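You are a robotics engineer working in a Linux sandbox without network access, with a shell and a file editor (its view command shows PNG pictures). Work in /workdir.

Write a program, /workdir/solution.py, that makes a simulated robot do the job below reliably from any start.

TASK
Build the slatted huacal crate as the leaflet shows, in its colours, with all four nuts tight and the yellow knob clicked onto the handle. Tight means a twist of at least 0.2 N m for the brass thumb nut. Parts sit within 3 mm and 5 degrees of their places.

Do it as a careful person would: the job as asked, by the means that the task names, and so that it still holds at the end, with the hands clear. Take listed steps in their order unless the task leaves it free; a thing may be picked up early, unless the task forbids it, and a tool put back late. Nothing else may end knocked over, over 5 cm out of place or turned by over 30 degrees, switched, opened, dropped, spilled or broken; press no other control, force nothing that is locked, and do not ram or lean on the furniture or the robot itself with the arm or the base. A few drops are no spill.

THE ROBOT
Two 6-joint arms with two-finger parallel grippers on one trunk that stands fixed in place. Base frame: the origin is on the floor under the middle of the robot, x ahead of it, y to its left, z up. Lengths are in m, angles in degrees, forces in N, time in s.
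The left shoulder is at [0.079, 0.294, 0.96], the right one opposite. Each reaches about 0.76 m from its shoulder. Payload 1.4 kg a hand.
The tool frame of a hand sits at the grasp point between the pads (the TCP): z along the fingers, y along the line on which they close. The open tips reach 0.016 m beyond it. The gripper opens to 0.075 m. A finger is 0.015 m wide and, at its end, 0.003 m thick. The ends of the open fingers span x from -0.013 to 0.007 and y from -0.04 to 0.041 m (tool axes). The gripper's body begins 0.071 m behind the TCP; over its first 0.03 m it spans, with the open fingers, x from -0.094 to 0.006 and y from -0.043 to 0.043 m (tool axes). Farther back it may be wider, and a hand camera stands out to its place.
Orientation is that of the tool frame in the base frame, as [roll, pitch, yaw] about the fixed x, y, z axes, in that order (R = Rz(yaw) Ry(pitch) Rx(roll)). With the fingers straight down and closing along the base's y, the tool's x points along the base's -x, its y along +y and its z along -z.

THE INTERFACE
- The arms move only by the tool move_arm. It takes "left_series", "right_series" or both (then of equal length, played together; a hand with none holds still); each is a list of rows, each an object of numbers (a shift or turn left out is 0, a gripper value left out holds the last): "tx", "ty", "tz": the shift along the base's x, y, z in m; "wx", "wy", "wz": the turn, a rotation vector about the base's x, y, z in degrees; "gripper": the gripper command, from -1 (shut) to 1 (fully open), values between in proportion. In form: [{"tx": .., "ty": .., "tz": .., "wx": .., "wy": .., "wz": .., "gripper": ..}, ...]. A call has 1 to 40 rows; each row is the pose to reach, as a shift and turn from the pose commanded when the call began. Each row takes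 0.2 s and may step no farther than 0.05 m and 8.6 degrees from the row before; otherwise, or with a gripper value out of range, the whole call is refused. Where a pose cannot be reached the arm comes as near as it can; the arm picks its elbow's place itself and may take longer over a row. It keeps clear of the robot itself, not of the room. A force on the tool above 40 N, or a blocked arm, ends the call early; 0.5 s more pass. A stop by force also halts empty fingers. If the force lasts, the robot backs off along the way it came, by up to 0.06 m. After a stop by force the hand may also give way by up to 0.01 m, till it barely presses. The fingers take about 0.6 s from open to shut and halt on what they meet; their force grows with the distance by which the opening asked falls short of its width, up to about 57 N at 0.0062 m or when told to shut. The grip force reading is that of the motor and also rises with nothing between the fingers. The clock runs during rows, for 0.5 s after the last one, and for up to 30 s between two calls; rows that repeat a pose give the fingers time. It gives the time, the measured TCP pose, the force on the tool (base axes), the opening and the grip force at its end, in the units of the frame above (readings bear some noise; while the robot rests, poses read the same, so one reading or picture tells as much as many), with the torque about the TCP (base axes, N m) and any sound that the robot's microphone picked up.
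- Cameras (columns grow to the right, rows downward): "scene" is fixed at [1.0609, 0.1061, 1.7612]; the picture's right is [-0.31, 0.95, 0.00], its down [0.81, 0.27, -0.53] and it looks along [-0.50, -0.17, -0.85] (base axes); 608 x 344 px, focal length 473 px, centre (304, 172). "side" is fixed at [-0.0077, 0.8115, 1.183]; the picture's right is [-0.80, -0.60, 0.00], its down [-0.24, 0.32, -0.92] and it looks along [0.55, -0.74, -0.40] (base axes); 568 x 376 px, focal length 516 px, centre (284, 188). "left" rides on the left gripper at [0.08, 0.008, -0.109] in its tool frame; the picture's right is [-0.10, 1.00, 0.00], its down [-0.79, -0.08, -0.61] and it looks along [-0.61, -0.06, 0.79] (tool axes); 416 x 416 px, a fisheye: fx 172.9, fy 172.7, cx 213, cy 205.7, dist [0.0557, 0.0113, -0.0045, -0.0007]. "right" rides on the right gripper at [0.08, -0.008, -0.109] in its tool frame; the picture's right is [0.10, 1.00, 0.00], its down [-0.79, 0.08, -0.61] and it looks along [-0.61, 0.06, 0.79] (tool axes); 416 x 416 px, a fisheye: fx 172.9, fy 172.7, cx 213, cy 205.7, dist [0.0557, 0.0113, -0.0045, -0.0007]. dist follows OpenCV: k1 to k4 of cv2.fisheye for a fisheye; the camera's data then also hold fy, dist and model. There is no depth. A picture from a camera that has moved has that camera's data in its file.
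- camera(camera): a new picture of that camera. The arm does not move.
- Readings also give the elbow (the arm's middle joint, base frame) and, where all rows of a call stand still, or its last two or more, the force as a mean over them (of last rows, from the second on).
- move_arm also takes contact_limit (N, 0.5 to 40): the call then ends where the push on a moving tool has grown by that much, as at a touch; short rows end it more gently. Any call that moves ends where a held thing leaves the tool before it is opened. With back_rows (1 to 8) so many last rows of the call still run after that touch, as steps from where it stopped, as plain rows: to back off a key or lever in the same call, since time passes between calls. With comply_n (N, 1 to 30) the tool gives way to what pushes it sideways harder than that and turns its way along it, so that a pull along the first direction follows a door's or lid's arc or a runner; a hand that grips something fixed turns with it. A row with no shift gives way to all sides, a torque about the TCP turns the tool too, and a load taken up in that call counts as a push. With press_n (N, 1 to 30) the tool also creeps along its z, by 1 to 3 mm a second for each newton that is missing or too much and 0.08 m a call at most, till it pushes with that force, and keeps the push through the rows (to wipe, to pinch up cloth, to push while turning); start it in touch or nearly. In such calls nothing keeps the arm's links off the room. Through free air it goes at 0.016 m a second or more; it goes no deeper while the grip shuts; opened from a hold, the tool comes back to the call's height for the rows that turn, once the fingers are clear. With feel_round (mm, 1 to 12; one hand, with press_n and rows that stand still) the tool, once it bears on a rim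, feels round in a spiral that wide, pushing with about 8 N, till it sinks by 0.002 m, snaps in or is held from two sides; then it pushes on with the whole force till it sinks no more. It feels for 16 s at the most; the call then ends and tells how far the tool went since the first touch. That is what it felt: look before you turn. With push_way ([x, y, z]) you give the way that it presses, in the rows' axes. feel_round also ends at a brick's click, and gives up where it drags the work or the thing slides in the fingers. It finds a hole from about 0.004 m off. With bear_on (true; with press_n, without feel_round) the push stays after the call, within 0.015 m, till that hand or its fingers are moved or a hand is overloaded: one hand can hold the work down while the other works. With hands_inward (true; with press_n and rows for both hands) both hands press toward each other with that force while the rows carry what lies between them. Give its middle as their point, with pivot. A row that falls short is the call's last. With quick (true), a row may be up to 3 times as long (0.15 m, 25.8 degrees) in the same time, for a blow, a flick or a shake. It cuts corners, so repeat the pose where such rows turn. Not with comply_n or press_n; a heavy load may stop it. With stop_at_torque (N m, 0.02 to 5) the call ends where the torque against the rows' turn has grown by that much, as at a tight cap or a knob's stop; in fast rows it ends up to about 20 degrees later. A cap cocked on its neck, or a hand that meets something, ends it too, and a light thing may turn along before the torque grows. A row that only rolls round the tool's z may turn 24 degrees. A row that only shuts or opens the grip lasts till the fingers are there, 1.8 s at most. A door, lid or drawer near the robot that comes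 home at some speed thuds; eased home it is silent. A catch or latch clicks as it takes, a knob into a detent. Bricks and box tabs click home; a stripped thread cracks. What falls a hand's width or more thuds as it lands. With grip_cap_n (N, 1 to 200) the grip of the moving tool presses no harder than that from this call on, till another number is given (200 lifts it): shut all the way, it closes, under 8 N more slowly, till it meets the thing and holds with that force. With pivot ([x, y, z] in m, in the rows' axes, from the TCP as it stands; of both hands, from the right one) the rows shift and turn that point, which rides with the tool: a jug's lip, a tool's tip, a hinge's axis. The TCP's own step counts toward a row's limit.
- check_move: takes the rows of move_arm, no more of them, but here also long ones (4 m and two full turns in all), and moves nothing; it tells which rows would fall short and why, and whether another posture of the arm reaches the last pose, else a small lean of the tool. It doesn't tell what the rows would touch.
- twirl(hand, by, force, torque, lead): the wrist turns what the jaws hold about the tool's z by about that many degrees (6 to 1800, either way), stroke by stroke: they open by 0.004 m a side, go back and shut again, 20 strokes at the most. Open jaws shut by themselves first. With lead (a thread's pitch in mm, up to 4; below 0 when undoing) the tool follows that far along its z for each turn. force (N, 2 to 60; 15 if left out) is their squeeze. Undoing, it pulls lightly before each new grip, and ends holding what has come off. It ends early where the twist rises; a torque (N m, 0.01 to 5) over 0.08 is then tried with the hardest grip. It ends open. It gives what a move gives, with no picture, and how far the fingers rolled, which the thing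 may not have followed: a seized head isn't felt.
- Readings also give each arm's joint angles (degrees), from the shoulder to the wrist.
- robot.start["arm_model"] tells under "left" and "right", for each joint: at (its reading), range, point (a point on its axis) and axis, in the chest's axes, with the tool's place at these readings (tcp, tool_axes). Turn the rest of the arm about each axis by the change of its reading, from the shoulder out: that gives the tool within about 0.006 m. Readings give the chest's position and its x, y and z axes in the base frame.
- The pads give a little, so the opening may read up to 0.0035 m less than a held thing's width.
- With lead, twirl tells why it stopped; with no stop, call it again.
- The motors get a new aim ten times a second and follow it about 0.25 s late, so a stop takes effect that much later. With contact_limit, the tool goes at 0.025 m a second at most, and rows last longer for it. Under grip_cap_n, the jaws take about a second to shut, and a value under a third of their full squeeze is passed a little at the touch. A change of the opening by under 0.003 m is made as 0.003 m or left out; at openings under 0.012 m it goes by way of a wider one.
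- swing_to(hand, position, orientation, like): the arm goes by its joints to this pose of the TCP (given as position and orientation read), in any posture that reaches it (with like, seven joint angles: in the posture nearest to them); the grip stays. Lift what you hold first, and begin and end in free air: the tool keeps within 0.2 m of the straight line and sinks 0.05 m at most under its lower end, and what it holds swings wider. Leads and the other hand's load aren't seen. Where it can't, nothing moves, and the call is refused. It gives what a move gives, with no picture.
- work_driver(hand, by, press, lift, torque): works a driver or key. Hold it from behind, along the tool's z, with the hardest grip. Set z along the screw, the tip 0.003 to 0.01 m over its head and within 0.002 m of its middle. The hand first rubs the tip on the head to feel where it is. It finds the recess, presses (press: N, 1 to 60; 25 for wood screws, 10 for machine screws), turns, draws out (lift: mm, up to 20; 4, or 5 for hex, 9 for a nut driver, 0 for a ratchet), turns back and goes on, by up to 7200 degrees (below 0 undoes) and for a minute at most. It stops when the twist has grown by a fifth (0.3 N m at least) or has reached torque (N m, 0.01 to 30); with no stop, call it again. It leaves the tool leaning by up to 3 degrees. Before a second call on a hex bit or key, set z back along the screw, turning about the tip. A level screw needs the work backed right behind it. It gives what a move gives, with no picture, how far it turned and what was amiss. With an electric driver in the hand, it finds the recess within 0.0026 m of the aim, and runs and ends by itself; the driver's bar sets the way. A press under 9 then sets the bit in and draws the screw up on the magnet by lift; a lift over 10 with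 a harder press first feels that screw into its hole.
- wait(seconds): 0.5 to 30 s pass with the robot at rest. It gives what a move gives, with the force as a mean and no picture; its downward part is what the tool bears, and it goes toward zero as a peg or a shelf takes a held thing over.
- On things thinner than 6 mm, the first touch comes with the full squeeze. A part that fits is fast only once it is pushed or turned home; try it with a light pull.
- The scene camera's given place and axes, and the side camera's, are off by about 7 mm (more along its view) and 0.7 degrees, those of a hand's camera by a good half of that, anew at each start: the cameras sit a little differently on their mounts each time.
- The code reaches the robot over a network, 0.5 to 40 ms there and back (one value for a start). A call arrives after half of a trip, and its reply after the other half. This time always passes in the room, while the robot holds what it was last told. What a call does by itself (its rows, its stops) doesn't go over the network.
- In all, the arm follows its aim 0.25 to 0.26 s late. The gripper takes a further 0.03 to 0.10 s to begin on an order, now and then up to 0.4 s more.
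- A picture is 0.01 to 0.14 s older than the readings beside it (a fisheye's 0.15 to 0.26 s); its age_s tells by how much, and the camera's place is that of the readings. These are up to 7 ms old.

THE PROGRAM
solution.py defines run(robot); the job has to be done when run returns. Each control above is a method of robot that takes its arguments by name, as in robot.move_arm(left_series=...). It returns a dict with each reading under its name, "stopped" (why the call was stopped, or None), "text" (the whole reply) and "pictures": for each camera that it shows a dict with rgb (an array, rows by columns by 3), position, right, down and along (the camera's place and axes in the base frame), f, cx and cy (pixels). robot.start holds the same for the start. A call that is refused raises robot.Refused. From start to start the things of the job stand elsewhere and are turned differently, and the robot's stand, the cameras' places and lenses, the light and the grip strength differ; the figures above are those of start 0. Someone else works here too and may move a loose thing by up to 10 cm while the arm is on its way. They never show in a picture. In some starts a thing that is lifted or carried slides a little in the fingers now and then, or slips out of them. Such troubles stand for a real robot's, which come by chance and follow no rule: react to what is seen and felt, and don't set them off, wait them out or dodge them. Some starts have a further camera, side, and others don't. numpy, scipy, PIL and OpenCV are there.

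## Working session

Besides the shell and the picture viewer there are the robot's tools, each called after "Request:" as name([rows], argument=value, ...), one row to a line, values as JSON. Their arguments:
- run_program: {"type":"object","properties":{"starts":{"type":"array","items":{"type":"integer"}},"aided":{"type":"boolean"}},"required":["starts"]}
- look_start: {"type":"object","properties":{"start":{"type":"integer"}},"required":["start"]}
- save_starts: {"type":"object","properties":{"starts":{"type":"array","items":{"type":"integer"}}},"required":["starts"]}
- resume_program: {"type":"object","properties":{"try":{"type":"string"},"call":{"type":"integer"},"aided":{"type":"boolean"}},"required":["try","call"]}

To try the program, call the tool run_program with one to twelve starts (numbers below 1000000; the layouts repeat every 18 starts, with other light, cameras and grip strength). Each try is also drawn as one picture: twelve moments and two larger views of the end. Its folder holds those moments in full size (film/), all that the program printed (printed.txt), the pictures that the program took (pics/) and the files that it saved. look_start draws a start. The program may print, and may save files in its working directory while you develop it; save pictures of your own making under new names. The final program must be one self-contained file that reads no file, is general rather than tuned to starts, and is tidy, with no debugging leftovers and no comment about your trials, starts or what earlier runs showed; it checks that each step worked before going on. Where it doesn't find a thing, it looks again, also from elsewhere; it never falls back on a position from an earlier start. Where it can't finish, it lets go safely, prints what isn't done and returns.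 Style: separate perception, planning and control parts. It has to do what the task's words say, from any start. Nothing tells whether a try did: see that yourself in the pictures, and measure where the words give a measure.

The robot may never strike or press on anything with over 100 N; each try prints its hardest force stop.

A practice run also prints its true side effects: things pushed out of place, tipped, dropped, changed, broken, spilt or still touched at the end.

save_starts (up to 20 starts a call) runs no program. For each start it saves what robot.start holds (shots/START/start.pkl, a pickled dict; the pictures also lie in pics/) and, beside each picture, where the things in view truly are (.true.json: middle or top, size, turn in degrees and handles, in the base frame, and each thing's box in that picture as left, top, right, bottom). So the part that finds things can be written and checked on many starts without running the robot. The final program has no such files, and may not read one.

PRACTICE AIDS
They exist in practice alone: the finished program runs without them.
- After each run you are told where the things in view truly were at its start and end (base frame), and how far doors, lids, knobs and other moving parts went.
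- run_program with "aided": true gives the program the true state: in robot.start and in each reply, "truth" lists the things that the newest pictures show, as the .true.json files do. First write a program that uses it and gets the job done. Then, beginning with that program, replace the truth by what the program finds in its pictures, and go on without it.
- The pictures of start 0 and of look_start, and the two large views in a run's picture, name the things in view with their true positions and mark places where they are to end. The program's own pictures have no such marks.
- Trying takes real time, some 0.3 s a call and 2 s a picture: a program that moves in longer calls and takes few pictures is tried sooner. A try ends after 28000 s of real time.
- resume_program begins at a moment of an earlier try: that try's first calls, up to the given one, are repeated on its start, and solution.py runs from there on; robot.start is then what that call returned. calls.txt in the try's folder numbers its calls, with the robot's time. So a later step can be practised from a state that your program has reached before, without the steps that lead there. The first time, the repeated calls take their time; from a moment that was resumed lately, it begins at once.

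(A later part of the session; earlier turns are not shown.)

```bash
cd /workdir; cat src/b_kinematics.py src/g_plan.py
```

```text
# --------------------------------------------------------------------------------------
# Kinematics
# --------------------------------------------------------------------------------------

class Chain:
    """Closed-form kinematics of one arm. Angles: swing, shoulder, elbow, wrist, side, roll."""

    OFFSET, UPPER, FORE_X, FORE_Z, WRIST, TOOL_X, TOOL_Z = 0.02, 0.264, 0.245, 0.06, 0.074, 0.044, 0.1663

    def __init__(self, sign):
        """Swung far inward, the arm would meet the trunk."""
        self.base = np.array([0.06, 0.3 * sign, 0.96])
        self.low = np.radians([-108 + 32 * sign, -35, 28, -88, -88, -118])
        self.high = np.radians([108 + 32 * sign, 118, 175, 88, 88, 118])

    def frames(self, q):
        """Points on the six axes, the axes, and the tool's pose."""
        R = rot_z(q[0])
        points, axes = [self.base], [UP]
        p = self.base + R[:, 0] * self.OFFSET
        for angle, link in ((q[1], (0, 0, self.UPPER)), (q[2] - math.pi / 2, (self.FORE_X, 0, self.FORE_Z)),
                            (q[3] - math.pi / 2, (0, 0, -self.WRIST))):
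            points.append(p)
            axes.append(R[:, 1])
            R = R @ rot_y(angle)
            p = p + R @ link
        points += [p, p]
        axes.append(-R[:, 0])
        R = R @ rot_x(-q[4])
        axes.append(-R[:, 2])
        R = R @ rot_z(-q[5]) @ np.diag([-1.0, 1.0, -1.0])
        return np.array(points), np.array(axes), pose(p + R @ (self.TOOL_X, 0, self.TOOL_Z), R)

    def forward(self, q):
        return self.frames(q)[2]

    def inverse(self, T, or_stretched=False):
        """Joint angles for poses (..., 4, 4), elbow up. Where the arm is too short: NaN, or those of the stretched arm."""
        x, z = T[..., :3, 0], T[..., :3, 2]
        w = T[..., :3, 3] - self.TOOL_X * x - self.TOOL_Z * z - self.base
        swing = np.arctan2(w[..., 1], w[..., 0])
        c, s = np.cos(swing), np.sin(swing)
        z_out, z_side, z_up = z[..., 0] * c + z[..., 1] * s, z[..., 1] * c - z[..., 0] * s, z[..., 2]
        pitch = np.arctan2(-z_out, -z_up)
        side = -np.arcsin(np.clip(z_side, -1, 1))
        hinge = np.stack([np.cos(pitch) * c, np.cos(pitch) * s, -np.sin(pitch)], -1)
        roll = np.arctan2((hinge * T[..., :3, 1]).sum(-1), -(hinge * x).sum(-1))
        out = np.hypot(w[..., 0], w[..., 1]) - self.OFFSET + self.WRIST * np.sin(pitch)
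        up = w[..., 2] + self.WRIST * np.cos(pitch)
        fore = math.hypot(self.FORE_X, self.FORE_Z)
        straightness = (out ** 2 + up ** 2 - self.UPPER ** 2 - fore ** 2) / (2 * self.UPPER * fore)
        with np.errstate(invalid='ignore'):
            bend = np.arccos(np.minimum(straightness, 0.9999) if or_stretched else straightness)
        shoulder = np.arctan2(out, up) - np.arctan2(fore * np.sin(bend), self.UPPER + fore * np.cos(bend))
        elbow = bend + math.atan2(self.FORE_Z, self.FORE_X)
        return np.stack([swing, shoulder, elbow, wrap(pitch + math.pi - shoulder - elbow), side, roll], -1)

    def margin(self, q):
        """Least distance (radians) of a joint from its end; negative where out of reach."""
        return np.nan_to_num(np.minimum(q - self.low, self.high - q).min(-1), nan=-1.0)


class ArmModel:
    """Where the tool truly is for given joint readings: the chain and its calibration."""

    def __init__(self, side):
        self.sign = 1 if side == 'left' else -1
        self.chain = Chain(self.sign)
        self.set_errors(np.zeros(12))

    def set_errors(self, errors):
        """A shift and a turn of the arm's base, then the joints' offsets."""
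        self.errors = errors
        self.base = displaced(pose(self.chain.base), errors[:6]) @ pose(-self.chain.base)
        self.drift = np.eye(4)

    def tool(self, q):
        return self.drift @ self.base @ self.chain.forward(q + self.errors[6:])

    def joints(self, T):
        return self.chain.inverse(inv(self.drift @ self.base) @ T) - self.errors[6:]

    def margin(self, T):
        return self.chain.margin(self.joints(T))

    def swing(self, A, B, pace):
        """Poses after A up to B with all joints turning evenly."""
        a, b = self.joints(A), self.joints(B)
        step = difference(A, B)
        n = max(1, math.ceil(max(norm(step[:3]), 0.27 * norm(step[3:]), 0.2 * np.abs(b - a).max()) / pace))
        return np.array([self.tool(a + (b - a) * k / n) for k in range(1, n + 1)])

    def bearing(self, point):
        return math.atan2(point[1] - self.chain.base[1], point[0] - self.chain.base[0])

    def distance(self, point):
        return math.hypot(point[1] - self.chain.base[1], point[0] - self.chain.base[0])


# --------------------------------------------------------------------------------------
# Planning: room for the hand
# --------------------------------------------------------------------------------------

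JOINT_MARGIN, WELL_BENT = math.radians(5), math.radians(38)
CLEARANCES = ((0.002, 0.0), (0.006, 0.004), (0.014, 0.012))
SHOULDER_BAR = ((0.0, -0.46), (0.168, 0.46), 0.87)
HOVER = 0.045


class Setback(Exception):
    """A step didn't go as planned. Looking again and planning anew may mend it."""


def spread(a, b, spacing):
    a, b = np.asarray(a, float), np.asarray(b, float)
    return np.linspace(a, b, 1 + math.ceil(norm(b - a) / spacing))


@functools.lru_cache(None)
def hand_points(opening):
    """Points on the underside of the hand, and which of the clearances each one needs."""
    finger = np.array([(7, 23, -60), (7, 11, -26), (7, 6.3, -14), (7, 2.8, 6), (7, 1, 14), (4.5, 0.5, 16), (-5, 0.5, 16),
                       (-14, 2.8, 6), (-31, 6.3, -14), (-41, 11, -26), (-56, 19, -44), (-94, 23, -56)]) / 1000
    outer = np.vstack([spread(a, b, 0.005) for a, b in zip(finger, finger[1:])])
    points = fingers(np.vstack([spread(p * (1, 0, 1), p, 0.007) for p in outer]), opening)
    for y in np.linspace(-0.045, 0.045, 10):
        points += [spread((-0.094, y, -0.06), (0.008, y, -0.06), 0.009), spread((0.008, y, -0.06), (0.008, y, -0.087), 0.009)]
    for a in np.linspace(-1.6, 1.6, 9):
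        x, y = 0.029 * math.cos(a) - 0.044, 0.029 * math.sin(a)
        points.append(spread((x, y, -0.09), (x, y, -0.2), 0.01))
    for y in (-0.008, 0.008):
        points.append(spread((-0.015, 0, -0.107), (0.075, y, -0.107), 0.007))
        points.append(np.mgrid[-1:2, -1:2, -1:2].reshape(3, -1).T * 0.011 @ rot_y(-0.66).T + (0.086, y, -0.117))
    points = np.vstack(points)
    return points, (points[:, 2] < -0.012).astype(int)


def outline_points(shape):
    """Points along all edges of a shape and under its cylinders."""
    below = [spread(c - half * axis, c + half * axis, 0.006) - r * UP * (1 - abs(axis[2])) for c, axis, r, half, *_ in shape.cylinders]
    return np.vstack([shape.edges[::2, :3], *below])


class Room:
    """Heights of all that stands on the table, widened by each of the clearances."""

    def __init__(self, scene, without=(), more=()):
        heights = height_map([b for b in scene.bodies if b not in without] + list(more))
        heights[scene.clutter] = np.maximum(heights[scene.clutter], 0.2)
        rows, columns = cells(SHOULDER_BAR[:2])
        heights[slice(*rows), slice(*columns)] = SHOULDER_BAR[2] - TABLE_Z
        self.heights = np.array([cv2.dilate(heights, disc(aside)) + TABLE_Z + above for aside, above in CLEARANCES])

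    def clear(self, poses, points, levels):
        p = np.einsum('...ij,nj->...ni', poses[..., :3, :3], points, optimize=True) + poses[..., None, :3, 3]
        return (p[..., 2] >= self.heights[(np.minimum(levels, len(CLEARANCES) - 1), *cells(p))]).all(-1)

    def fits_hand(self, poses, opening, roomier=0):
        points, levels = hand_points(round(opening, 3))
        return self.clear(poses, points, levels + roomier)


def backed(poses, distance):
    """Tool poses drawn back, between straight up and along the fingers."""
    poses = np.array(poses)
    poses[..., :3, 3] += distance * unit(UP - poses[..., :3, 2])
    return poses


def reach_costs(model, poses):
    """Zero for poses well within the arm's range, infinite for those outside it."""
    margin = model.margin(poses)
    return np.where(margin > JOINT_MARGIN, np.maximum(0, 1 - margin / 0.4), np.inf)


def first_in_range(model, poses, start):
    """The first of the poses that is within the arm's range, or else hardly nearer to its end than the start is."""
    margins = model.margin(np.array(poses))
    return next((T for least in (JOINT_MARGIN / 2, model.margin(start) - 0.03) for T, margin in zip(poses, margins) if margin > least), None)


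def raised(model, T, height):
    """The nearest pose within reach that is at least this high and turned the same way."""
    outward, lift = rot_z(model.bearing(T[:3, 3]))[:, 0], UP * max(0.0, height - T[2, 3])
    return first_in_range(model, [shifted(T, outward * shift + lift) for shift in sorted(np.arange(-0.16, 0.1, 0.02), key=abs)], T)


def plan_route(hand, room, goal, opening):
    """The corners of the lowest way to the goal that keeps the hand and its load clear."""
    model, start = hand.model, hand.tool
    if model.margin(goal) < 0:
        raise Setback('a pose is out of reach')
    load = [apply(hold, outline_points(body.shape)) for body, hold in hand.load]

    def blocked(A, B, roomier):
        path = model.swing(A, B, 0.008)
        clear = room.fits_hand(path, opening, roomier)
        for points in load:
            clear &= room.clear(path, points, min(roomier, 1) * 2)
        return np.sum(~clear)

    options = []
    for height in np.arange(0.79, 1.04, 0.02):
        up, down = raised(model, start, height), raised(model, goal, height)
        if up is not None and down is not None and not blocked(up, down, 2):
            options.append((blocked(start, up, 0) + blocked(down, goal, 0), len(options), [up, down, goal]))
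            if options[-1][0] == 0:
                break
    if not options:
        raise Setback('there is no free way')
    return min(options)[2]


# --------------------------------------------------------------------------------------
# Planning: grasps
# --------------------------------------------------------------------------------------

TIP_CORNERS = np.array([(0.007, 0, 0.014), (0.0045, 0, 0.016), (-0.005, 0, 0.016)])
PAD = np.array([0.0, 0.0, 0.010])
LEANS = (0, 10, 18, 25, 32, 39, 45)


class Grasps:
    """Ways to hold one kind of part: tool poses in its frame, its width there, and a cost for each."""

    def __init__(self, rows):
        self.poses, self.widths, self.costs = (np.array(column) for column in zip(*rows))

    @staticmethod
    def at(x, low, heading, lean):
        """The pads meet the part at x, and the fingertips end this high over its underside."""
        T = hand_pose((0, 0, 0), heading, lean)
        return shifted(T, (x, 0, 0) - apply(T, PAD) * (1, 1, 0) + UP * (low - apply(T, TIP_CORNERS)[:, 2].min()))


def bar_grasps(half, extra_cost=0.0):
    offsets = np.r_[-half - 0.003, np.arange(0.062 - half, -half + 0.008, -0.014), np.arange(0.076 - half, 0.02, 0.014)]
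    return [(Grasps.at(end * s, 0.002, 90 - 90 * end, lean), SLAT_W, extra_cost + 8 * abs(s) + abs(lean - 20) / 100)
            for end in (1, -1) for s in offsets for lean in LEANS]


def round_grasps(width, low, leans):
    return [(Grasps.at(0, low, heading, lean), width, abs(lean) / 100) for heading in range(0, 360, 15) for lean in leans]


def kit_grasps():
    grasps = {kind: bar_grasps(POST_X) for kind in ('red', 'white', 'green')}
    grasps['short'] = bar_grasps(POST_Y)
    grasps['blue'] = [(Grasps.at(0, LUG_TOP - 0.026, heading, lean), LUG_W if heading % 180 else LUG_T, abs(lean - 15) / 100)
                      for heading in (0, 90, 180, 270) for lean in LEANS]
    grasps['nut'] = round_grasps(2 * NUT_R, 0.002, LEANS)
    grasps['knob'] = round_grasps(2 * KNOB_R, 0.0045, (-38, -30, -22) + LEANS)
    grasps['rest'] = [(Grasps.at(x * (REST_L - REST_BLOCK) / 2, 0.003, heading, lean), REST_W, abs(lean - 15) / 100)
                      for x in (1, -1) for heading in (0, 180) for lean in LEANS]
    grasps['rod'] = [(Grasps.at((HEAD_L - ROD_L) / 2 - 0.006, ROD_Z - 0.008, 0, lean), 2 * HEAD_R, abs(lean - 39) / 30) for lean in LEANS]
    return {kind: Grasps(rows) for kind, rows in grasps.items()}


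GRASPS = kit_grasps()
PLAY_NARROW, PLAY_WIDE = 0.009, 0.016


def grasp_costs(model, room, poses, widths):
    """What it costs to bring the open fingers to each of these tool poses; infinite where they can't get there."""
    costs = np.maximum(reach_costs(model, poses), reach_costs(model, backed(poses, HOVER)))
    for width in set(widths):
        chosen = np.flatnonzero(np.isfinite(costs) & (widths == width))
        way = np.array([backed(poses[chosen], d) for d in (0, 0.015, 0.03, HOVER)])
        costs[chosen[~room.fits_hand(way, width + PLAY_NARROW).all(0)]] = np.inf
        costs[chosen] += 0.5 * ~room.fits_hand(way[0], width + PLAY_WIDE) + 0.3 * ~room.fits_hand(way[1], width + PLAY_WIDE, 1)
    return costs


def pick_costs(hand, scene, body):
    grasps = GRASPS[body.kind]
    riders = scene.of_kind('rod') if body.kind == 'rest' else []
    costs = grasp_costs(hand.model, Room(scene, [body] + riders), body.pose @ grasps.poses, grasps.widths)
    return costs + grasps.costs + 5 * max(0.0, hand.model.distance(body.position) - 0.5)


def lowest_release(model, room, seat, grasp, width):
    """How far above its seat a slat held like this has to be let go, and the cost of the way there."""
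    top = TABLE_Z + POST_TOP - seat[2, 3]
    lifts = np.r_[np.arange(0, top, 0.003), top + 0.012, top + 0.025]
    poses = np.array([shifted(seat @ grasp, UP * lift) for lift in lifts])
    cost = reach_costs(model, poses[[0, -1]]).max()
    if not np.isfinite(cost):
        return 0.0, cost
    blocked = np.flatnonzero(~room.fits_hand(poses, width + PLAY_NARROW))
    drop = lifts[blocked[-1]] + 0.003 if len(blocked) else 0.0
    return drop, cost + 40 * drop if drop < min(0.035, top - 0.02) or not len(blocked) else np.inf


NUT_GRIP = Grasps.at(0, 0.004, 0, 18)
NUT_SEATS = [pose(post + UP * (POST_TOP - THREAD)) for post in POSTS]
STARTED_NUTS = [shifted(seat, NUT_TRAVEL * UP) for seat in NUT_SEATS]


def plan_stroke(model, crate, seat, grasp):
    """Places of a nut, 4 degrees apart, in the longest clockwise turn that the arm can make with this grasp."""
    middle = model.bearing(apply(crate.pose, seat[:3, 3])) - yaw_of(crate.pose)
    places = np.array([seat @ pose(rotation=rot_z(middle + a)) for a in np.radians(np.arange(120, -121, -4))])
    joints = model.joints(np.array([pose(lift * UP) @ crate.pose @ places @ grasp for lift in (0, THREAD + 0.012)]))
    reached = ((model.chain.margin(joints) > 0.8 * JOINT_MARGIN) & (joints[..., 2] > WELL_BENT)).all(0)
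    runs = [list(run) for good, run in itertools.groupby(range(len(places)), reached.__getitem__) if good]
    return places[max(runs, key=len, default=[])]


ROD_SEATS = [turn @ pose((ROD_L / 2 - HEAD_L - LUG_FACE, 0, EYE_HEIGHT - ROD_Z)) for turn in (np.eye(4), HALF_TURN)]
KNOB_SEAT = inv(ROD_SEATS[0]) @ pose((LUG_FACE, 0, EYE_HEIGHT), [(0, 0, 1), (0, -1, 0), (1, 0, 0)])
SPIGOT = ROD_L - HEAD_L - 2 * LUG_FACE
LUG_GRIPS = [place @ turn @ Grasps.at(0, LUG_TOP - 0.02, 90, lean)
             for place in slat_places(len(LAYERS) - 1) for turn in (np.eye(4), HALF_TURN) for lean in (18, 25, 32)]


def sliding_cost(model, seat, kind, hold, length):
    """What it costs to bring a part to its seat along its axis from this far away."""
    back = leads(kind)[1][:, 2]
    return reach_costs(model, np.array([seat @ pose(gap * back) @ inv(hold) for gap in np.linspace(0, length, 5)])).max()


def round_hold(grasp):
    """The pose of a round part in the tool's frame, turned about its own axis to face as the hand does."""
    return inv(grasp) @ pose(rotation=rot_z(math.atan2(-grasp[0, 1], grasp[1, 1])))


def plan_lug_grasp(hand, scene):
    """A tool pose, in the crate's frame, that takes the nearer lug from outside."""
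    poses = scene.crate.pose @ np.array(LUG_GRIPS)
    costs = np.maximum(reach_costs(hand.model, poses), reach_costs(hand.model, backed(poses, HOVER)))
    costs += [10 * hand.model.distance(T[:3, 3]) + T[2, 0] for T in backed(poses, HOVER)]
    if not np.isfinite(costs.min()):
        raise Setback('the crate is out of reach')
    return LUG_GRIPS[costs.argmin()]


# --------------------------------------------------------------------------------------
# Planning: places to put things down
# --------------------------------------------------------------------------------------

def free_spots(scene, body, without, reserved):
    """Poses on the table at which the body would lie clear of everything and outside the reserved area."""
    taken = (height_map([b for b in scene.bodies if b not in without]) > 0) | scene.clutter | reserved
    taken = cv2.dilate(taken.astype(np.uint8), disc(0.02)) | cv2.dilate((~scene.table).astype(np.uint8), disc(0.014))
    footprint = np.vstack([apply(inv(body.pose) @ b.pose, outline_points(b.shape)) for b in without])
    footprint = np.unique(np.round(footprint * (1, 1, 0) / 0.004), axis=0) * 0.004
    x, y = np.mgrid[0.22:0.64:0.02, -0.64:0.65:0.02].reshape(2, -1)
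    centres = np.column_stack([x, y, np.full(len(x), TABLE_Z)])
    centres = centres[taken[cells(centres)] == 0]
    spots = []
    for yaw in np.arange(24) * math.pi / 12:
        R = rot_z(yaw)
        spots += [pose(p, R) for p in centres[~taken[cells(centres[:, None] + footprint @ R.T)].any(1)]]
    return np.array(spots).reshape(-1, 4, 4)


def later_room(scene, crate_pose):
    """The room once the crate is built, give or take a little, and the loose parts are gone."""
    shape = Shape()
    shape.box((0, 0, 0.08), (2 * POST_X + 0.05, 2 * POST_Y + 0.05, 0.16), 'wood')
    return Room(scene, scene.bodies, [Body('floor', crate_pose, shape.done())])


def boxed_in(hands, room, body):
    """Whether no hand can get at a part."""
    grasps = GRASPS[body.kind]
    return not any(np.isfinite(grasp_costs(hand.model, room, body.pose @ grasps.poses, grasps.widths)).any() for hand in hands)


def plan_relay(scene, hands, body, wanted, reserved, later=None):
    """A hand, a grasp and a spot, so that afterwards one of the wanted (hand, tool pose, width) can take the body.

    Where there is no such spot, one that is nearer to a hand that is wanted."""
    grasps = GRASPS[body.kind]
    moved = [body] + (scene.of_kind('rod') if body.kind == 'rest' else [])
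    room, spots = Room(scene, moved), free_spots(scene, body, moved, reserved)
    if not len(spots):
        return None
    homes = np.array([hand.model.chain.base[:2] + (0.34, 0) for hand in {hand for hand, _, _ in wanted}])
    away = norm(spots[:, None, :2, 3] - homes, axis=2).min(1)
    onward = np.array([reach_costs(hand.model, spots @ T) for hand, T, _ in wanted])
    must_leave = reserved[cells(apply(body.pose, body.shape.edges[:, :3]))].any() or later is not None
    progress = must_leave | (away < norm(body.position[:2] - homes, axis=1).min() - 0.04)
    worth = np.minimum(onward.min(0), np.where(progress, 5, np.inf)) + 3 * away + norm(spots[:, :2, 3] - body.position[:2], axis=1)
    options = []
    for hand in hands:
        costs = pick_costs(hand, scene, body)
        for g in np.argsort(costs)[:8]:
            total = costs[g] + worth + reach_costs(hand.model, spots @ grasps.poses[g])
            options += [(total[s], hand, g, s) for s in np.argsort(total)[:300] if np.isfinite(total[s])]
    for _, hand, g, s in sorted(options, key=lambda option: option[0]):
        needs = [(room, hand, grasps.poses[g], grasps.widths[g])]
        if np.isfinite(onward[:, s].min()):
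            needs += [(r, *wanted[onward[:, s].argmin()]) for r in (room, later) if r]
        if all(np.isfinite(grasp_costs(h.model, r, (spots[s] @ T)[None], np.array([w]))[0]) for r, h, T, w in needs):
            return hand, g, spots[s]
    return None


def plan_crate_move(scene, hands, reserved):
    """A hand, its grasp on the handle and a pose to the left or right at which the crate is out of the reserved area."""
    crate, options = scene.crate, []
    taken = cv2.dilate((height_map(scene.loose) > 0).astype(np.uint8), disc(0.01)) > 0
    taken |= scene.clutter | (cv2.dilate(scene.table.astype(np.uint8), disc(0.03)) == 0)
    for way in (1, -1):
        for shift in np.arange(0.02, 0.4, 0.01):
            goal = shifted(crate.pose, (0, way * shift, 0))
            under = cells(apply(goal, DECK_OUTLINE))
            if taken[under].any():
                break
            if not reserved[under].any():
                for hand, heading, lean in itertools.product(hands, (0, 180), (0, 10, 18)):
                    grasp = Grasps.at(0, EYE_HEIGHT - 0.009, heading, lean)
                    poses = np.array([crate.pose @ grasp, goal @ grasp])
                    options.append((5 * shift + reach_costs(hand.model, np.r_[poses, backed(poses, HOVER)]).max(), hand, grasp, goal))
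                break
    cost, *move = min(options, key=lambda option: option[0], default=[np.inf])
    if not np.isfinite(cost):
        raise Setback('the crate cannot be moved aside')
    return move


# --------------------------------------------------------------------------------------
# Planning: dragging things over the table
# --------------------------------------------------------------------------------------

POST_GRIP_Z = 0.078


def dragged(states, handles, shifts, gyration, steps=8):
    """States (x, y, yaw) that a thing passes when a point of it is pulled straight and it turns freely about that point."""
    x, y, yaw = np.moveaxis(np.asarray(states, float), -1, 0)
    r = (handles[..., 0] + 1j * handles[..., 1]) * np.exp(1j * yaw)
    point, step = x + 1j * y + r, (shifts[..., 0] + 1j * shifts[..., 1]) / steps
    path = []
    for _ in range(steps):
        turn = (r.conjugate() * step).imag / (gyration ** 2 + np.abs(r) ** 2)
        point, r, yaw = point + step, r * np.exp(1j * turn), yaw + turn
        path.append(np.stack([(point - r).real, (point - r).imag, yaw], -1))
    return np.stack(path, -2)


def rim(half_length, half_width):
    corners = [(half_length, half_width, 0), (-half_length, half_width, 0), (-half_length, -half_width, 0), (half_length, -half_width, 0)]
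    return np.vstack([spread(a, b, 0.018) for a, b in zip(corners, corners[1:] + corners[:1])])


DECK_OUTLINE = rim(POST_X + DECK_RIM, POST_Y + DECK_RIM)


def station_miss(states, station):
    """How far the floor is from its station, in units of what is allowed."""
    return np.maximum(norm(states[..., :2] - station[:2], axis=-1) / 0.012,
                      np.abs(wrap(states[..., 2] - station[2], math.pi)) / 0.09)


def plan_floor_strokes(scene, hands, station):
    """Series of pulls at the posts that bring the floor to its station, best first: (post, shift, states passed) each."""
    in_the_way = cv2.dilate((height_map(scene.loose) > 0).astype(np.float32), disc(0.004))
    in_the_way += 30 * (scene.clutter | ~scene.table)
    bases = np.array([hand.model.chain.base[:2] for hand in hands])
    post, angle, length = (a.ravel() for a in np.meshgrid(range(4), np.arange(24) * math.pi / 12, (0.012, 0.025, 0.04, 0.06, 0.09, 0.12, 0.16)))
    shifts = length[:, None] * np.column_stack([np.cos(angle), np.sin(angle)])
    beam, done = [(0.0, state_of(scene.crate.pose), [])], []
    for _ in range(6):
        options = []
        for spent, state, strokes in beam:
            paths = dragged(state, POSTS[post], shifts, 0.1)
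            start = placed(state, POSTS)[post]
            reach = np.maximum(*(norm(p[:, None] - bases, axis=2) for p in (start, start + shifts))).min(1)
            cost = spent + 1 + 3 * length + 30 * np.maximum(reach - 0.53, 0) + np.where(reach > 0.58, np.inf, 0)
            cost += 0.1 * in_the_way[cells(placed(paths[:, 1::2], DECK_OUTLINE))].sum((1, 2))
            ends = paths[:, -1]
            left = 25 * norm(ends[:, :2] - station[:2], axis=1) + 2.5 * np.abs(wrap(ends[:, 2] - station[2], math.pi))
            options += [(cost[k] + left[k], cost[k], ends[k], strokes + [(post[k], shifts[k], paths[k])]) for k in np.argsort(cost + left)[:40]]
        options.sort(key=lambda option: option[0])
        done += [o for o in options if station_miss(o[2], station) < 0.7]
        distinct = {tuple(np.round(o[2] / (0.015, 0.015, 0.12))): o for o in options[::-1] if station_miss(o[2], station) >= 0.7}
        beam = [o[1:] for o in sorted(distinct.values(), key=lambda option: option[0])[:25]]
    return [o[3] for o in sorted(done, key=lambda option: option[0]) + options if np.isfinite(o[0])]


def plan_post_pull(scene, hands, post, shift, states):
    """A hand and its tool pose at the post, from where it can make this pull."""
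    point = apply(scene.crate.pose, POSTS[post] + UP * POST_GRIP_Z)
    without_post = cv2.circle(np.ones(MAP_SIZE, np.uint8), tuple(int(c) for c in cells(point)[::-1]), 12, 0, -1) == 0
    rooms = [Room(scene), Room(scene, [scene.crate], [Body('floor', pose_of(states[-1]))])]
    rooms[0].heights[:, without_post] = TABLE_Z + DECK_TOP
    rooms[1].heights[:, np.roll(without_post, np.rint(shift / MAP_CELL).astype(int), (0, 1))] = TABLE_Z + DECK_TOP
    options = []
    for hand in hands:
        bearing = math.degrees(hand.model.bearing(point + np.r_[shift, 0] / 2))
        turns = [(turn, lean) for turn in (0, 20, -20, 40, -40, 60, -60) for lean in (15, 25, 35)]
        poses = np.array([hand_pose(point, bearing + turn, lean) for turn, lean in turns])
        costs = np.array([abs(turn) / 200 + abs(lean - 25) / 100 for turn, lean in turns]) + hand.model.distance(point)
        for room, moved in zip(rooms, (poses, poses + pose(np.r_[shift, 0]) - np.eye(4))):
            costs += grasp_costs(hand.model, room, moved, np.full(len(poses), 0.02))
        options.append((costs.min(), hand, poses[costs.argmin()]))
    cost, hand, T = min(options, key=lambda option: option[0])
    return (hand, T) if np.isfinite(cost) else None


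def plan_finger_drag(scene, hands, body):
    """A hand, its tool pose with the shut fingertips in a hole of a far slat, and a pull that brings the slat nearer."""
    room = Room(scene, [body])
    half = body.shape.holes[0][0][0]
    outline = rim(half + SLAT_END, SLAT_W / 2)
    options = []
    for hand, end in itertools.product(hands, (half, -half)):
        point = apply(body.pose, (end, 0, SLAT_H))
        bearing = hand.model.bearing(point)
        for lean, roll, turn in itertools.product((25, 35, 45, 52, 60), (0, 60, -60, 90, -90), (0, 20, -20)):
            R = hand_pose(point, math.degrees(bearing) + turn, lean)[:3, :3] @ rot_z(math.radians(roll))
            corners = TIP_CORNERS @ R.T
            T = pose(point - corners[corners[:, 2].argmin()], R)
            cost = float(reach_costs(hand.model, T)) + lean / 100 + abs(roll) / 200 + abs(turn) / 100
            if np.isfinite(cost) and room.fits_hand(np.array([shifted(T, -0.004 * UP), backed(T, 0.02), backed(T, HOVER)]), 0.0).all():
                options.append((cost + 3 * hand.model.distance(point), hand, end, T))
    if not options:
        return None
    _, hand, end, T = min(options, key=lambda option: option[0])
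    angle, length = (a.ravel() for a in np.meshgrid(hand.model.bearing(T[:3, 3]) + np.radians(np.arange(110, 251, 10)), np.arange(0.04, 0.17, 0.02)))
    shifts = length[:, None] * np.column_stack([np.cos(angle), np.sin(angle)])
    paths = dragged(state_of(body.pose), np.array([end, 0]), shifts, half / 2)
    crowding = (room.heights[2][cells(placed(paths, outline))] > TABLE_Z + 0.02).mean(2)
    grasps = GRASPS[body.kind]
    costs = 3 * length + 3 * crowding.mean(1) + 10 * crowding[:, -1]
    for k, shift in enumerate(shifts):
        way = line(T, shifted(T, np.r_[shift, 0]), 0.01, 1)
        poses = pose_of(paths[k, -1]) @ grasps.poses
        if room.fits_hand(way, 0.0).all() and np.isfinite(reach_costs(hand.model, way).max()):
            costs[k] += min(3 + 10 * hand.model.distance(way[-1, :3, 3]), (grasps.costs + grasp_costs(hand.model, room, poses, grasps.widths)).min())
        else:
            costs[k] = np.inf
    k = costs.argmin()
    return (hand, T, np.r_[shifts[k], 0], paths[k, -1]) if np.isfinite(costs[k]) else None
```

```bash
cd /workdir; cat src/h_control.py src/j_job.py
```

```text
# --------------------------------------------------------------------------------------
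# Control: one arm
# --------------------------------------------------------------------------------------

FULL_OPENING = 0.075


def ran_through(reading):
    return not reading['stopped'] and 'as far as the arm can' not in reading['text']


def heard(reading, sound):
    return sound in str(reading.get('heard', ''))


def move_together(hands, aims):
    """Take both hands' commands evenly to new poses in the same time."""
    steps = [difference(hand.aim, aim) for hand, aim in zip(hands, aims)]
    count = min(30, max(len(line(hand.aim, aim, 0.008, 0.03)) for hand, aim in zip(hands, aims)))
    series = {}
    for hand, step in zip(hands, steps):
        series.update(hand.rows([displaced(hand.aim, step * min(1, k / count)) for k in range(1, count + 3)]))
    reading = hands[0].robot.move_arm(**series)
    for hand, aim in zip(hands, aims):
        hand.take_reading(reading, aim if ran_through(reading) else None)
    return reading


class Hand:
    """Moves the true tool along poses, making up for the soft joints, and keeps track of what it holds."""

    def __init__(self, robot, side):
        self.robot, self.side, self.model = robot, side, ArmModel(side)
        self.reading = robot.start
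        self.aim = self._read_pose()
        self.lag = np.zeros(6)
        self.mount = camera_mount(View(robot.start['pictures'][side]), self.aim, self.opening)
        self.load, self.grasp, self.shut = [], None, False

    def _read_pose(self):
        turn = Rotation.from_euler('xyz', self.reading[self.side + '_orientation'], degrees=True)
        return pose(self.reading[self.side + '_position'], turn.as_matrix())

    @property
    def joints(self):
        return self.model.chain.inverse(self._read_pose(), or_stretched=True)

    @property
    def tool(self):
        return self.model.tool(self.joints)

    @property
    def opening(self):
        return self.reading[self.side + '_grip_width']

    @property
    def force(self):
        return np.array(self.reading[self.side + '_force'])

    @property
    def torque(self):
        return np.array(self.reading[self.side + '_torque'])

    def view(self):
        view = View(self.robot.camera(camera=self.side)['pictures'][self.side])
        view.pose = self.tool @ self.mount
        hide_gripper(view, self.tool, self.opening)
        return view

    def take_reading(self, reading, aim=None):
        """Without an aim, the call has ended somewhere on its way and the arm rests there."""
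        self.reading = reading
        self.aim = displaced(self._read_pose(), self.lag) if aim is None else aim
        self.carry(self.load)

    def carry(self, load):
        """The bodies that go with the tool, each with its pose in the tool's frame; the gripped one first."""
        self.load = load
        for body, hold in load:
            body.pose = self.tool @ hold

    @property
    def hold(self):
        return self.load[0][1]

    def correct(self, change=None):
        """Add what a picture says about the tool's pose here, or forget all that on leaving for elsewhere."""
        self.model.drift = np.eye(4) if change is None else change @ self.model.drift
        self.carry(self.load)

    def forget_tilt(self):
        """A picture tells the tool's place far better than its tilt, so only the place is handed on to the next one."""
        place = self.tool[:3, 3]
        self.correct()
        self.correct(pose(place - self.tool[:3, 3]))

    def rows(self, aims, opening=None):
        rows = []
        for aim in aims:
            step = difference(self.aim, aim)
            rows.append(dict(zip(('tx', 'ty', 'tz', 'wx', 'wy', 'wz'), np.r_[step[:3], np.degrees(step[3:])].tolist())))
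            if opening is not None:
                rows[-1]['gripper'] = float(np.clip(2 * opening / FULL_OPENING - 1, -1, 1))
        return {self.side + '_series': rows}

    def _send(self, aims, opening=None, **options):
        reading = self.robot.move_arm(**self.rows(aims, opening), **options)
        self.take_reading(reading, aims[-1] if ran_through(reading) else None)
        return not reading['stopped'] and norm(difference(self.aim, aims[-1]) * np.repeat([1, 0.1], 3)) < 0.01

    def _nominal(self, T):
        q = self.model.joints(T)
        if np.isnan(q).any():
            raise Setback('a pose is out of reach')
        return self.model.chain.forward(q)

    def follow(self, poses, touching=False, **options):
        """One row for each pose. What a free move ends short by is added to the next ones."""
        aims = [self.aim]
        for T in poses:
            aims += list(line(aims[-1], displaced(self._nominal(T), self.lag), 0.048, math.radians(25 if 'quick' in options else 8.4)))
        for first in range(1, len(aims), 20):
            if not self._send(aims[first:first + 20], **options):
                return False
        if not touching:
            self.lag += 0.7 * difference(self._read_pose(), self._nominal(poses[-1]))
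        return True

    def must_follow(self, poses, **options):
        if not self.follow(poses, **options):
            raise Setback(f'the {self.side} arm was stopped: {self.reading["stopped"] or "out of reach"}')

    def move(self, T, pace=0.02, **options):
        self.must_follow([*line(self.tool, T, pace, 5 * pace), T], **options)

    def settle(self, T, tolerance=0.001, tries=4):
        for _ in range(tries):
            error = difference(self.tool, T)
            if norm(error[:3]) < tolerance and norm(error[3:]) < 8 * tolerance:
                return
            self.must_follow([T, T])

    def approach(self, T, tolerance=0.0007):
        """Bring the load to a pose always from the same side: the first joint has play that its reading doesn't show."""
        aside = 0.005 * self.model.sign * rot_z(self.model.bearing(T[:3, 3]))[:, 1]
        for _ in range(2):
            self.must_follow([shifted(T, k * aside) for k in (1, 1, 0.5, 0.2, 0, 0)])
            if norm(lead_offsets(self.load[0][0], T @ self.hold)[:, :2], axis=1).max() < tolerance:
                return

    def grip(self, opening, force=200):
        self.shut = opening == 0
        self._send([self.aim], opening, grip_cap_n=force)
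        if self.shut:
            self._send([self.aim] * 2)


# --------------------------------------------------------------------------------------
# The job
# --------------------------------------------------------------------------------------

MOST_STEPS, MOST_SETBACKS = 150, 9


def take_shots(hands, poses):
    shots = []
    for hand in hands:
        for spec in poses:
            T = mirrored(hand, *spec)
            hand.follow([*hand.model.swing(hand.tool, T, 0.04), T], opening=0)
            shots.append(Shot(hand))
    return shots


def map_shots(hands, shots):
    """Calibrate both arms by the survey shots; returns the parts that they show."""
    rough = [(shot, slats) for shot in shots for slats in [rough_slats(shot.view)] if slats]
    Calibration(hands, [shot for shot, _ in rough]).by_edges([slats for _, slats in rough], (7, 6, 4, 3, 2, 1.5))
    calibration = Calibration(hands, shots)
    for shot, T in zip(shots, calibration.cameras(calibration.errors)):
        shot.view.pose = T
        shot.found = find(shot.view, KIT)
    for gate in (0, 0.02, 0.01):
        calibration.by_pairs(gate)
    bodies = [body.may_slide(0.01, 0.05) for body in merge_findings(shots)]
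    calibration.by_edges([[b for b in bodies if norm(b.position - shot.view.pose[:3, 3]) < 0.5] for shot in shots], (6, 4, 3, 2, 1.5))
    return bodies


def survey(hands):
    """Look over the table from above, and from more places if the floor doesn't show."""
    shots = []
    for poses in (SURVEY, SECOND_SURVEY + (PARK,)):
        shots += take_shots(hands, poses)
        bodies = map_shots(hands, shots)
        if any(body.kind == 'floor' for body in bodies):
            return Scene(bodies, *table_maps([shot.view for shot in shots], bodies))
    return None


def area_of(states, outline, margin):
    area = np.zeros(MAP_SIZE, np.uint8)
    for points in placed(np.asarray(states), outline):
        cv2.fillConvexPoly(area, cv2.convexHull(np.column_stack(cells(points)[::-1]).astype(np.int32)), 1)
    return cv2.dilate(area, disc(margin)) > 0


class Job:
    """Decides on the next step from what is known to be done."""

    def __init__(self, hands, scene):
        self.hands, self.scene, self.worker = hands, scene, Worker(hands, scene)
        near_edge = MAP_CORNER[0] + MAP_CELL * scene.table[:, cells((0, 0))[1]].argmax()
        self.station = np.array([max(0.37, near_edge + 0.08), 0.035, math.pi / 2])
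        self.tight, self.rest_home, self.setbacks = set(), None, 0

    def usual_takers(self, body):
        grasps = GRASPS[body.kind]
        if body.kind == 'rod':
            return [(hand, grasps.poses[g], grasps.widths[g]) for _, hand, g, _ in self.rod_options(pose_of(self.station))]
        return [(hand, grasps.poses[g], grasps.widths[g]) for hand in self.hands for g in np.argsort(grasps.costs)[:4]]

    def shift(self, body, wanted, reserved, later=None):
        """Move a part to a better spot, the rod together with its rest; False if there is no way to."""
        for rest in [rest for rest in self.scene.of_kind('rest') if lies_on(body, rest)]:
            body, wanted = rest, [(hand, inv(rest.pose) @ body.pose @ T, width) for hand, T, width in wanted]
        if body.kind == 'rest' and self.rest_home is None:
            self.rest_home = body.pose.copy()
        relay = plan_relay(self.scene, self.hands, body, wanted, reserved, later)
        if relay:
            hand, grasp, spot = relay
            self.worker.pick(hand, body, grasp)
            self.worker.put(hand, pose(spot[:3, 3], (spot @ GRASPS[body.kind].poses[grasp] @ hand.hold)[:3, :3]))
            return True
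        drag = plan_finger_drag(self.scene, self.hands, body) if body.kind in LAYERS else None
        if drag:
            self.worker.drag(drag[0], body, *drag[1:])
        return bool(drag)

    def put_down(self, hand):
        """Put what a hand holds on the nearest free spot."""
        load = [body for body, _ in hand.load]
        reserved = area_of([state_of(self.scene.crate.pose), self.station], DECK_OUTLINE, 0.02)
        spots = free_spots(self.scene, load[0], load, reserved)
        spots[:, 2, 3] += max(0.0, 0.002 - apply(inv(hand.hold), TIP_CORNERS)[:, 2].min())
        poses = spots @ inv(hand.hold)
        costs = reach_costs(hand.model, poses) + 5 * norm(poses[:, :3, 3] - hand.tool[:3, 3], axis=1)
        best = np.argsort(costs)[:300]
        costs = costs[best] + grasp_costs(hand.model, Room(self.scene, load), poses[best], np.full(len(best), hand.opening + 0.002))
        if not np.isfinite(costs).any():
            raise Setback('there is no room to put a part down')
        self.worker.put(hand, spots[best[costs.argmin()]])

    def bring_floor(self):
        """Clear one part out of the floor's way, or pull the floor nearer to its station. False once it is there."""
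        scene, state = self.scene, state_of(self.scene.crate.pose)
        pull, passed = None, [state]
        if station_miss(state, self.station) > 1:
            for strokes in plan_floor_strokes(scene, self.hands, self.station)[:40]:
                pull = plan_post_pull(scene, self.hands, *strokes[0])
                if pull:
                    passed = np.vstack([states for _, _, states in strokes])
                    break
            else:
                raise Setback('the floor is out of reach')
        around = area_of([self.station], DECK_OUTLINE, 0.02)
        in_the_way = around | area_of(passed, DECK_OUTLINE, 0.003)
        reserved = area_of(np.vstack([passed, np.linspace(state, self.station, 8)]), DECK_OUTLINE, 0.045)
        later = later_room(scene, pose_of(self.station))
        blockers = [b for b in scene.loose if in_the_way[cells(apply(b.pose, b.shape.edges[:, :3]))].any()
                    or not pull and b.kind != 'rest' and norm(b.position[:2] - self.station[:2]) < 0.22 and boxed_in(self.hands, later, b)]
        blockers = [next((rod for rod in scene.of_kind('rod') if lies_on(rod, b)), b) for b in blockers]
        for body in sorted(dict.fromkeys(blockers), key=lambda b: (b.kind != 'rod', b.position[0])):
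            if self.shift(body, self.usual_takers(body), reserved, later):
                return True
            log('  cannot shift', body.kind)  # dev
        if pull:
            self.worker.pull_floor(*pull, np.r_[strokes[0][1], 0], strokes[0][2][-1])
        return bool(pull)

    def fetch(self, kind, options):
        """Pick up a part for the cheapest of the options (cost, hand, grasp, place) and return hand and place.

        Where none can be had so, bring one nearer and return None."""
        scene, grasps = self.scene, GRASPS[kind]
        for hand in [hand for hand in self.hands if hand.load]:
            fitting = [o for o in options if hand.load[0][0].kind == kind and o[1] is hand and o[2] == hand.grasp]
            if fitting and (self.setbacks % 3 or kind == 'rod'):
                return hand, min(fitting, key=lambda o: o[0])[3]
            return self.put_down(hand)
        if not scene.of_kind(kind):
            self.worker.look_round(kind)
        bodies = scene.of_kind(kind)
        if not bodies or not options:
            raise Setback(f'there is no {kind} part to be had')
        costs = {(hand, body): pick_costs(hand, scene, body) for hand in self.hands for body in bodies}
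        _, body, (_, hand, grasp, place) = min(((o[0] + costs[o[1], b][o[2]], b, o) for o in options for b in bodies), key=lambda c: c[0])
        if np.isfinite(costs[hand, body][grasp]):
            self.worker.pick(hand, body, grasp)
            return hand, place
        best = sorted(options, key=lambda o: o[0] + grasps.costs[o[2]])
        wanted = [(h, grasps.poses[g], grasps.widths[g]) for hand in self.hands for _, h, g, _ in [o for o in best if o[1] is hand][:6]]
        reserved = area_of([state_of(scene.crate.pose)], DECK_OUTLINE, 0.02)
        for body in sorted(bodies, key=lambda b: min(hand.model.distance(b.position) for hand in self.hands)):
            if self.shift(body, wanted, reserved):
                return None
        raise Setback(f'no {kind} part is within reach')

    def add_slat(self, kind, places):
        crate, grasps, room = self.scene.crate, GRASPS[kind], Room(self.scene)
        options = [(lowest_release(hand.model, room, crate.pose @ place, grasps.poses[g], grasps.widths[g])[1], hand, g, place)
                   for hand in self.hands for place in places for g in np.flatnonzero(grasps.costs < 0.8)]
        taken = self.fetch(kind, [option for option in options if np.isfinite(option[0])])
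        if taken:
            self.worker.thread(*taken)

    def add_nut(self, seats):
        crate, grasps, options = self.scene.crate, GRASPS['nut'], []
        for hand, seat, (first, lean) in itertools.product(self.hands, seats, enumerate(LEANS)):
            stroke = len(plan_stroke(hand.model, crate, seat, grasps.poses[first])) if 18 <= lean <= 39 else 0
            if stroke >= 22:
                options += [(20 / stroke, hand, g, seat) for g in range(first, len(grasps.costs), len(LEANS))]
        taken = self.fetch('nut', options)
        if taken:
            self.worker.start_nut(*taken)

    def turner(self, seat):
        """The hand that best turns the nut at this seat."""
        crate = self.scene.crate
        return max(self.hands, key=lambda hand: len(plan_stroke(hand.model, crate, seat, NUT_GRIP))
                   - 100 * hand.model.distance(apply(crate.pose, seat[:3, 3])))

    def tighten_nuts(self, numbers):
        hand = self.turner(NUT_SEATS[numbers[0]])
        helper = self.worker.other(hand)
        self.worker.hold_crate(helper)
        for number in [n for n in numbers if self.turner(NUT_SEATS[n]) is hand]:
            if self.worker.tighten(hand, NUT_SEATS[number], helper):
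                self.tight.add(number)
            else:
                self.scene.crate.take_off(NUT_SEATS[number], 0.01)
                self.scene.crate.add('nut', STARTED_NUTS[number])
        self.worker.release_crate(helper)

    def rod_options(self, crate_pose):
        """The hand leans so far that its camera sees the rod's tip between the fingers."""
        grasps = GRASPS['rod']
        options = [(sliding_cost(hand.model, crate_pose @ seat, 'rod', inv(T), ROD_L + 0.01), hand, g, seat)
                   for hand in self.hands for seat in ROD_SEATS for g, T in enumerate(grasps.poses)
                   if LEANS[g] > 30 and (crate_pose @ seat)[1, 0] * hand.model.sign < 0]
        return [option for option in options if np.isfinite(option[0])]

    def add_rod(self):
        taken = self.fetch('rod', self.rod_options(self.scene.crate.pose))
        if taken:
            self.worker.insert_rod(*taken)

    def add_knob(self, rod_seat):
        crate, grasps = self.scene.crate, GRASPS['knob']
        hand = next(hand for hand in self.hands if (crate.pose @ rod_seat)[1, 0] * hand.model.sign > 0)
        options = [(sliding_cost(hand.model, crate.pose @ rod_seat @ KNOB_SEAT, 'knob', round_hold(T), SPIGOT + 0.03), hand, g, rod_seat)
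                   for g, T in enumerate(grasps.poses) if round_hold(T)[2, 0] < -0.3]
        taken = self.fetch('knob', [option for option in options if np.isfinite(option[0])])
        if taken:
            self.worker.click_on(*taken)

    def rest_is_home(self):
        return self.rest_home is None or any(norm(difference(rest.pose, self.rest_home) * np.repeat([1, 0.1], 3)) < 0.025
                                             for rest in self.scene.of_kind('rest'))

    def return_rest(self):
        """The rod's rest goes back to where it stood; the crate makes room for it first."""
        scene, grasps, home = self.scene, GRASPS['rest'], self.rest_home
        place, outline = [state_of(home)], rim(REST_L / 2, REST_W / 2)
        if area_of(place, outline, 0.035)[cells(apply(scene.crate.pose, DECK_OUTLINE))].any():
            return self.worker.move_crate(*plan_crate_move(scene, self.hands, area_of(place, outline, 0.055)))
        room = Room(scene, scene.of_kind('rest'))
        options = [(cost, hand, g, home) for hand in self.hands
                   for g, cost in enumerate(grasp_costs(hand.model, room, home @ grasps.poses, grasps.widths)) if np.isfinite(cost)]
        taken = self.fetch('rest', options)
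        if taken:
            self.worker.put(*taken)

    def tasks(self):
        """What is left to do, in the leaflet's order: a name and an action that brings it a step further."""
        crate = self.scene.crate
        for layer, kind in enumerate(LAYERS):
            places = crate.free(slat_places(layer))
            if places:
                yield f'layer {layer + 1} of the slats', functools.partial(self.add_slat, kind, places + [T @ HALF_TURN for T in places])
        for seat, started in zip(NUT_SEATS, STARTED_NUTS):
            if not crate.free([started]):
                yield 'running a nut down', functools.partial(self.worker.run_down, self.turner(seat), seat)
        if crate.free(NUT_SEATS):
            yield 'setting the nuts on', functools.partial(self.add_nut, crate.free(NUT_SEATS))
        if len(self.tight) < len(POSTS):
            yield 'tightening the nuts', functools.partial(self.tighten_nuts, sorted(set(range(len(POSTS))) - self.tight))
        if not crate.place_of('rod'):
            yield 'the handle rod', self.add_rod
        if not crate.place_of('knob'):
            yield 'the knob', lambda: self.add_knob(crate.place_of('rod')[0])
        if not self.rest_is_home():
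            yield "putting the rod's rest back", self.return_rest

    def step(self):
        """Do the next thing that the job needs. False when nothing is left."""
        if not (self.scene.crate.parts or any(hand.load for hand in self.hands)) and self.bring_floor():
            return True
        for _, action in self.tasks():
            action()
            return True
        return False

    def work(self, refusal):
        """Go on step by step till all is done, or till setbacks leave no hope of getting further."""
        for _ in range(MOST_STEPS):
            before = len(self.scene.crate.parts), len(self.tight)
            try:
                if not self.step():
                    return
            except (Setback, refusal) as setback:
                print(f'Setback: {setback}')
                log('SETBACK', self.hands[0].robot.n, setback)  # dev
                self.setbacks += 1
                for hand in sorted(self.hands, key=lambda hand: not hand.load):
                    with contextlib.suppress(Setback, refusal):
                        self.worker.back_off(hand)
            if (len(self.scene.crate.parts), len(self.tight)) > before:
                self.setbacks = 0
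            if self.setbacks >= MOST_SETBACKS:
                return

    def finish(self, refusal):
        """Put down what is still held, and take the hands clear."""
        for hand in sorted(self.hands, key=lambda hand: not hand.load):
            with contextlib.suppress(Setback, refusal):
                if hand.load:
                    self.put_down(hand)
            with contextlib.suppress(Setback, refusal):
                if hand.load:
                    self.worker.let_go(hand)
                    self.worker.withdraw(hand)
                self.worker.park(hand)


def run(robot):
    hands = [Hand(robot, side) for side in ('left', 'right')]
    scene = survey(hands)
    if scene is None:
        print("Nothing is done: the crate's floor was not found.")
        return
    job = Job(hands, scene)
    try:
        job.work(robot.Refused)
    finally:
        job.finish(robot.Refused)
    left = list(dict.fromkeys(name for name, _ in job.tasks()))
    print(f"Not done: {', '.join(left)}." if left else 'The crate is built.')
```

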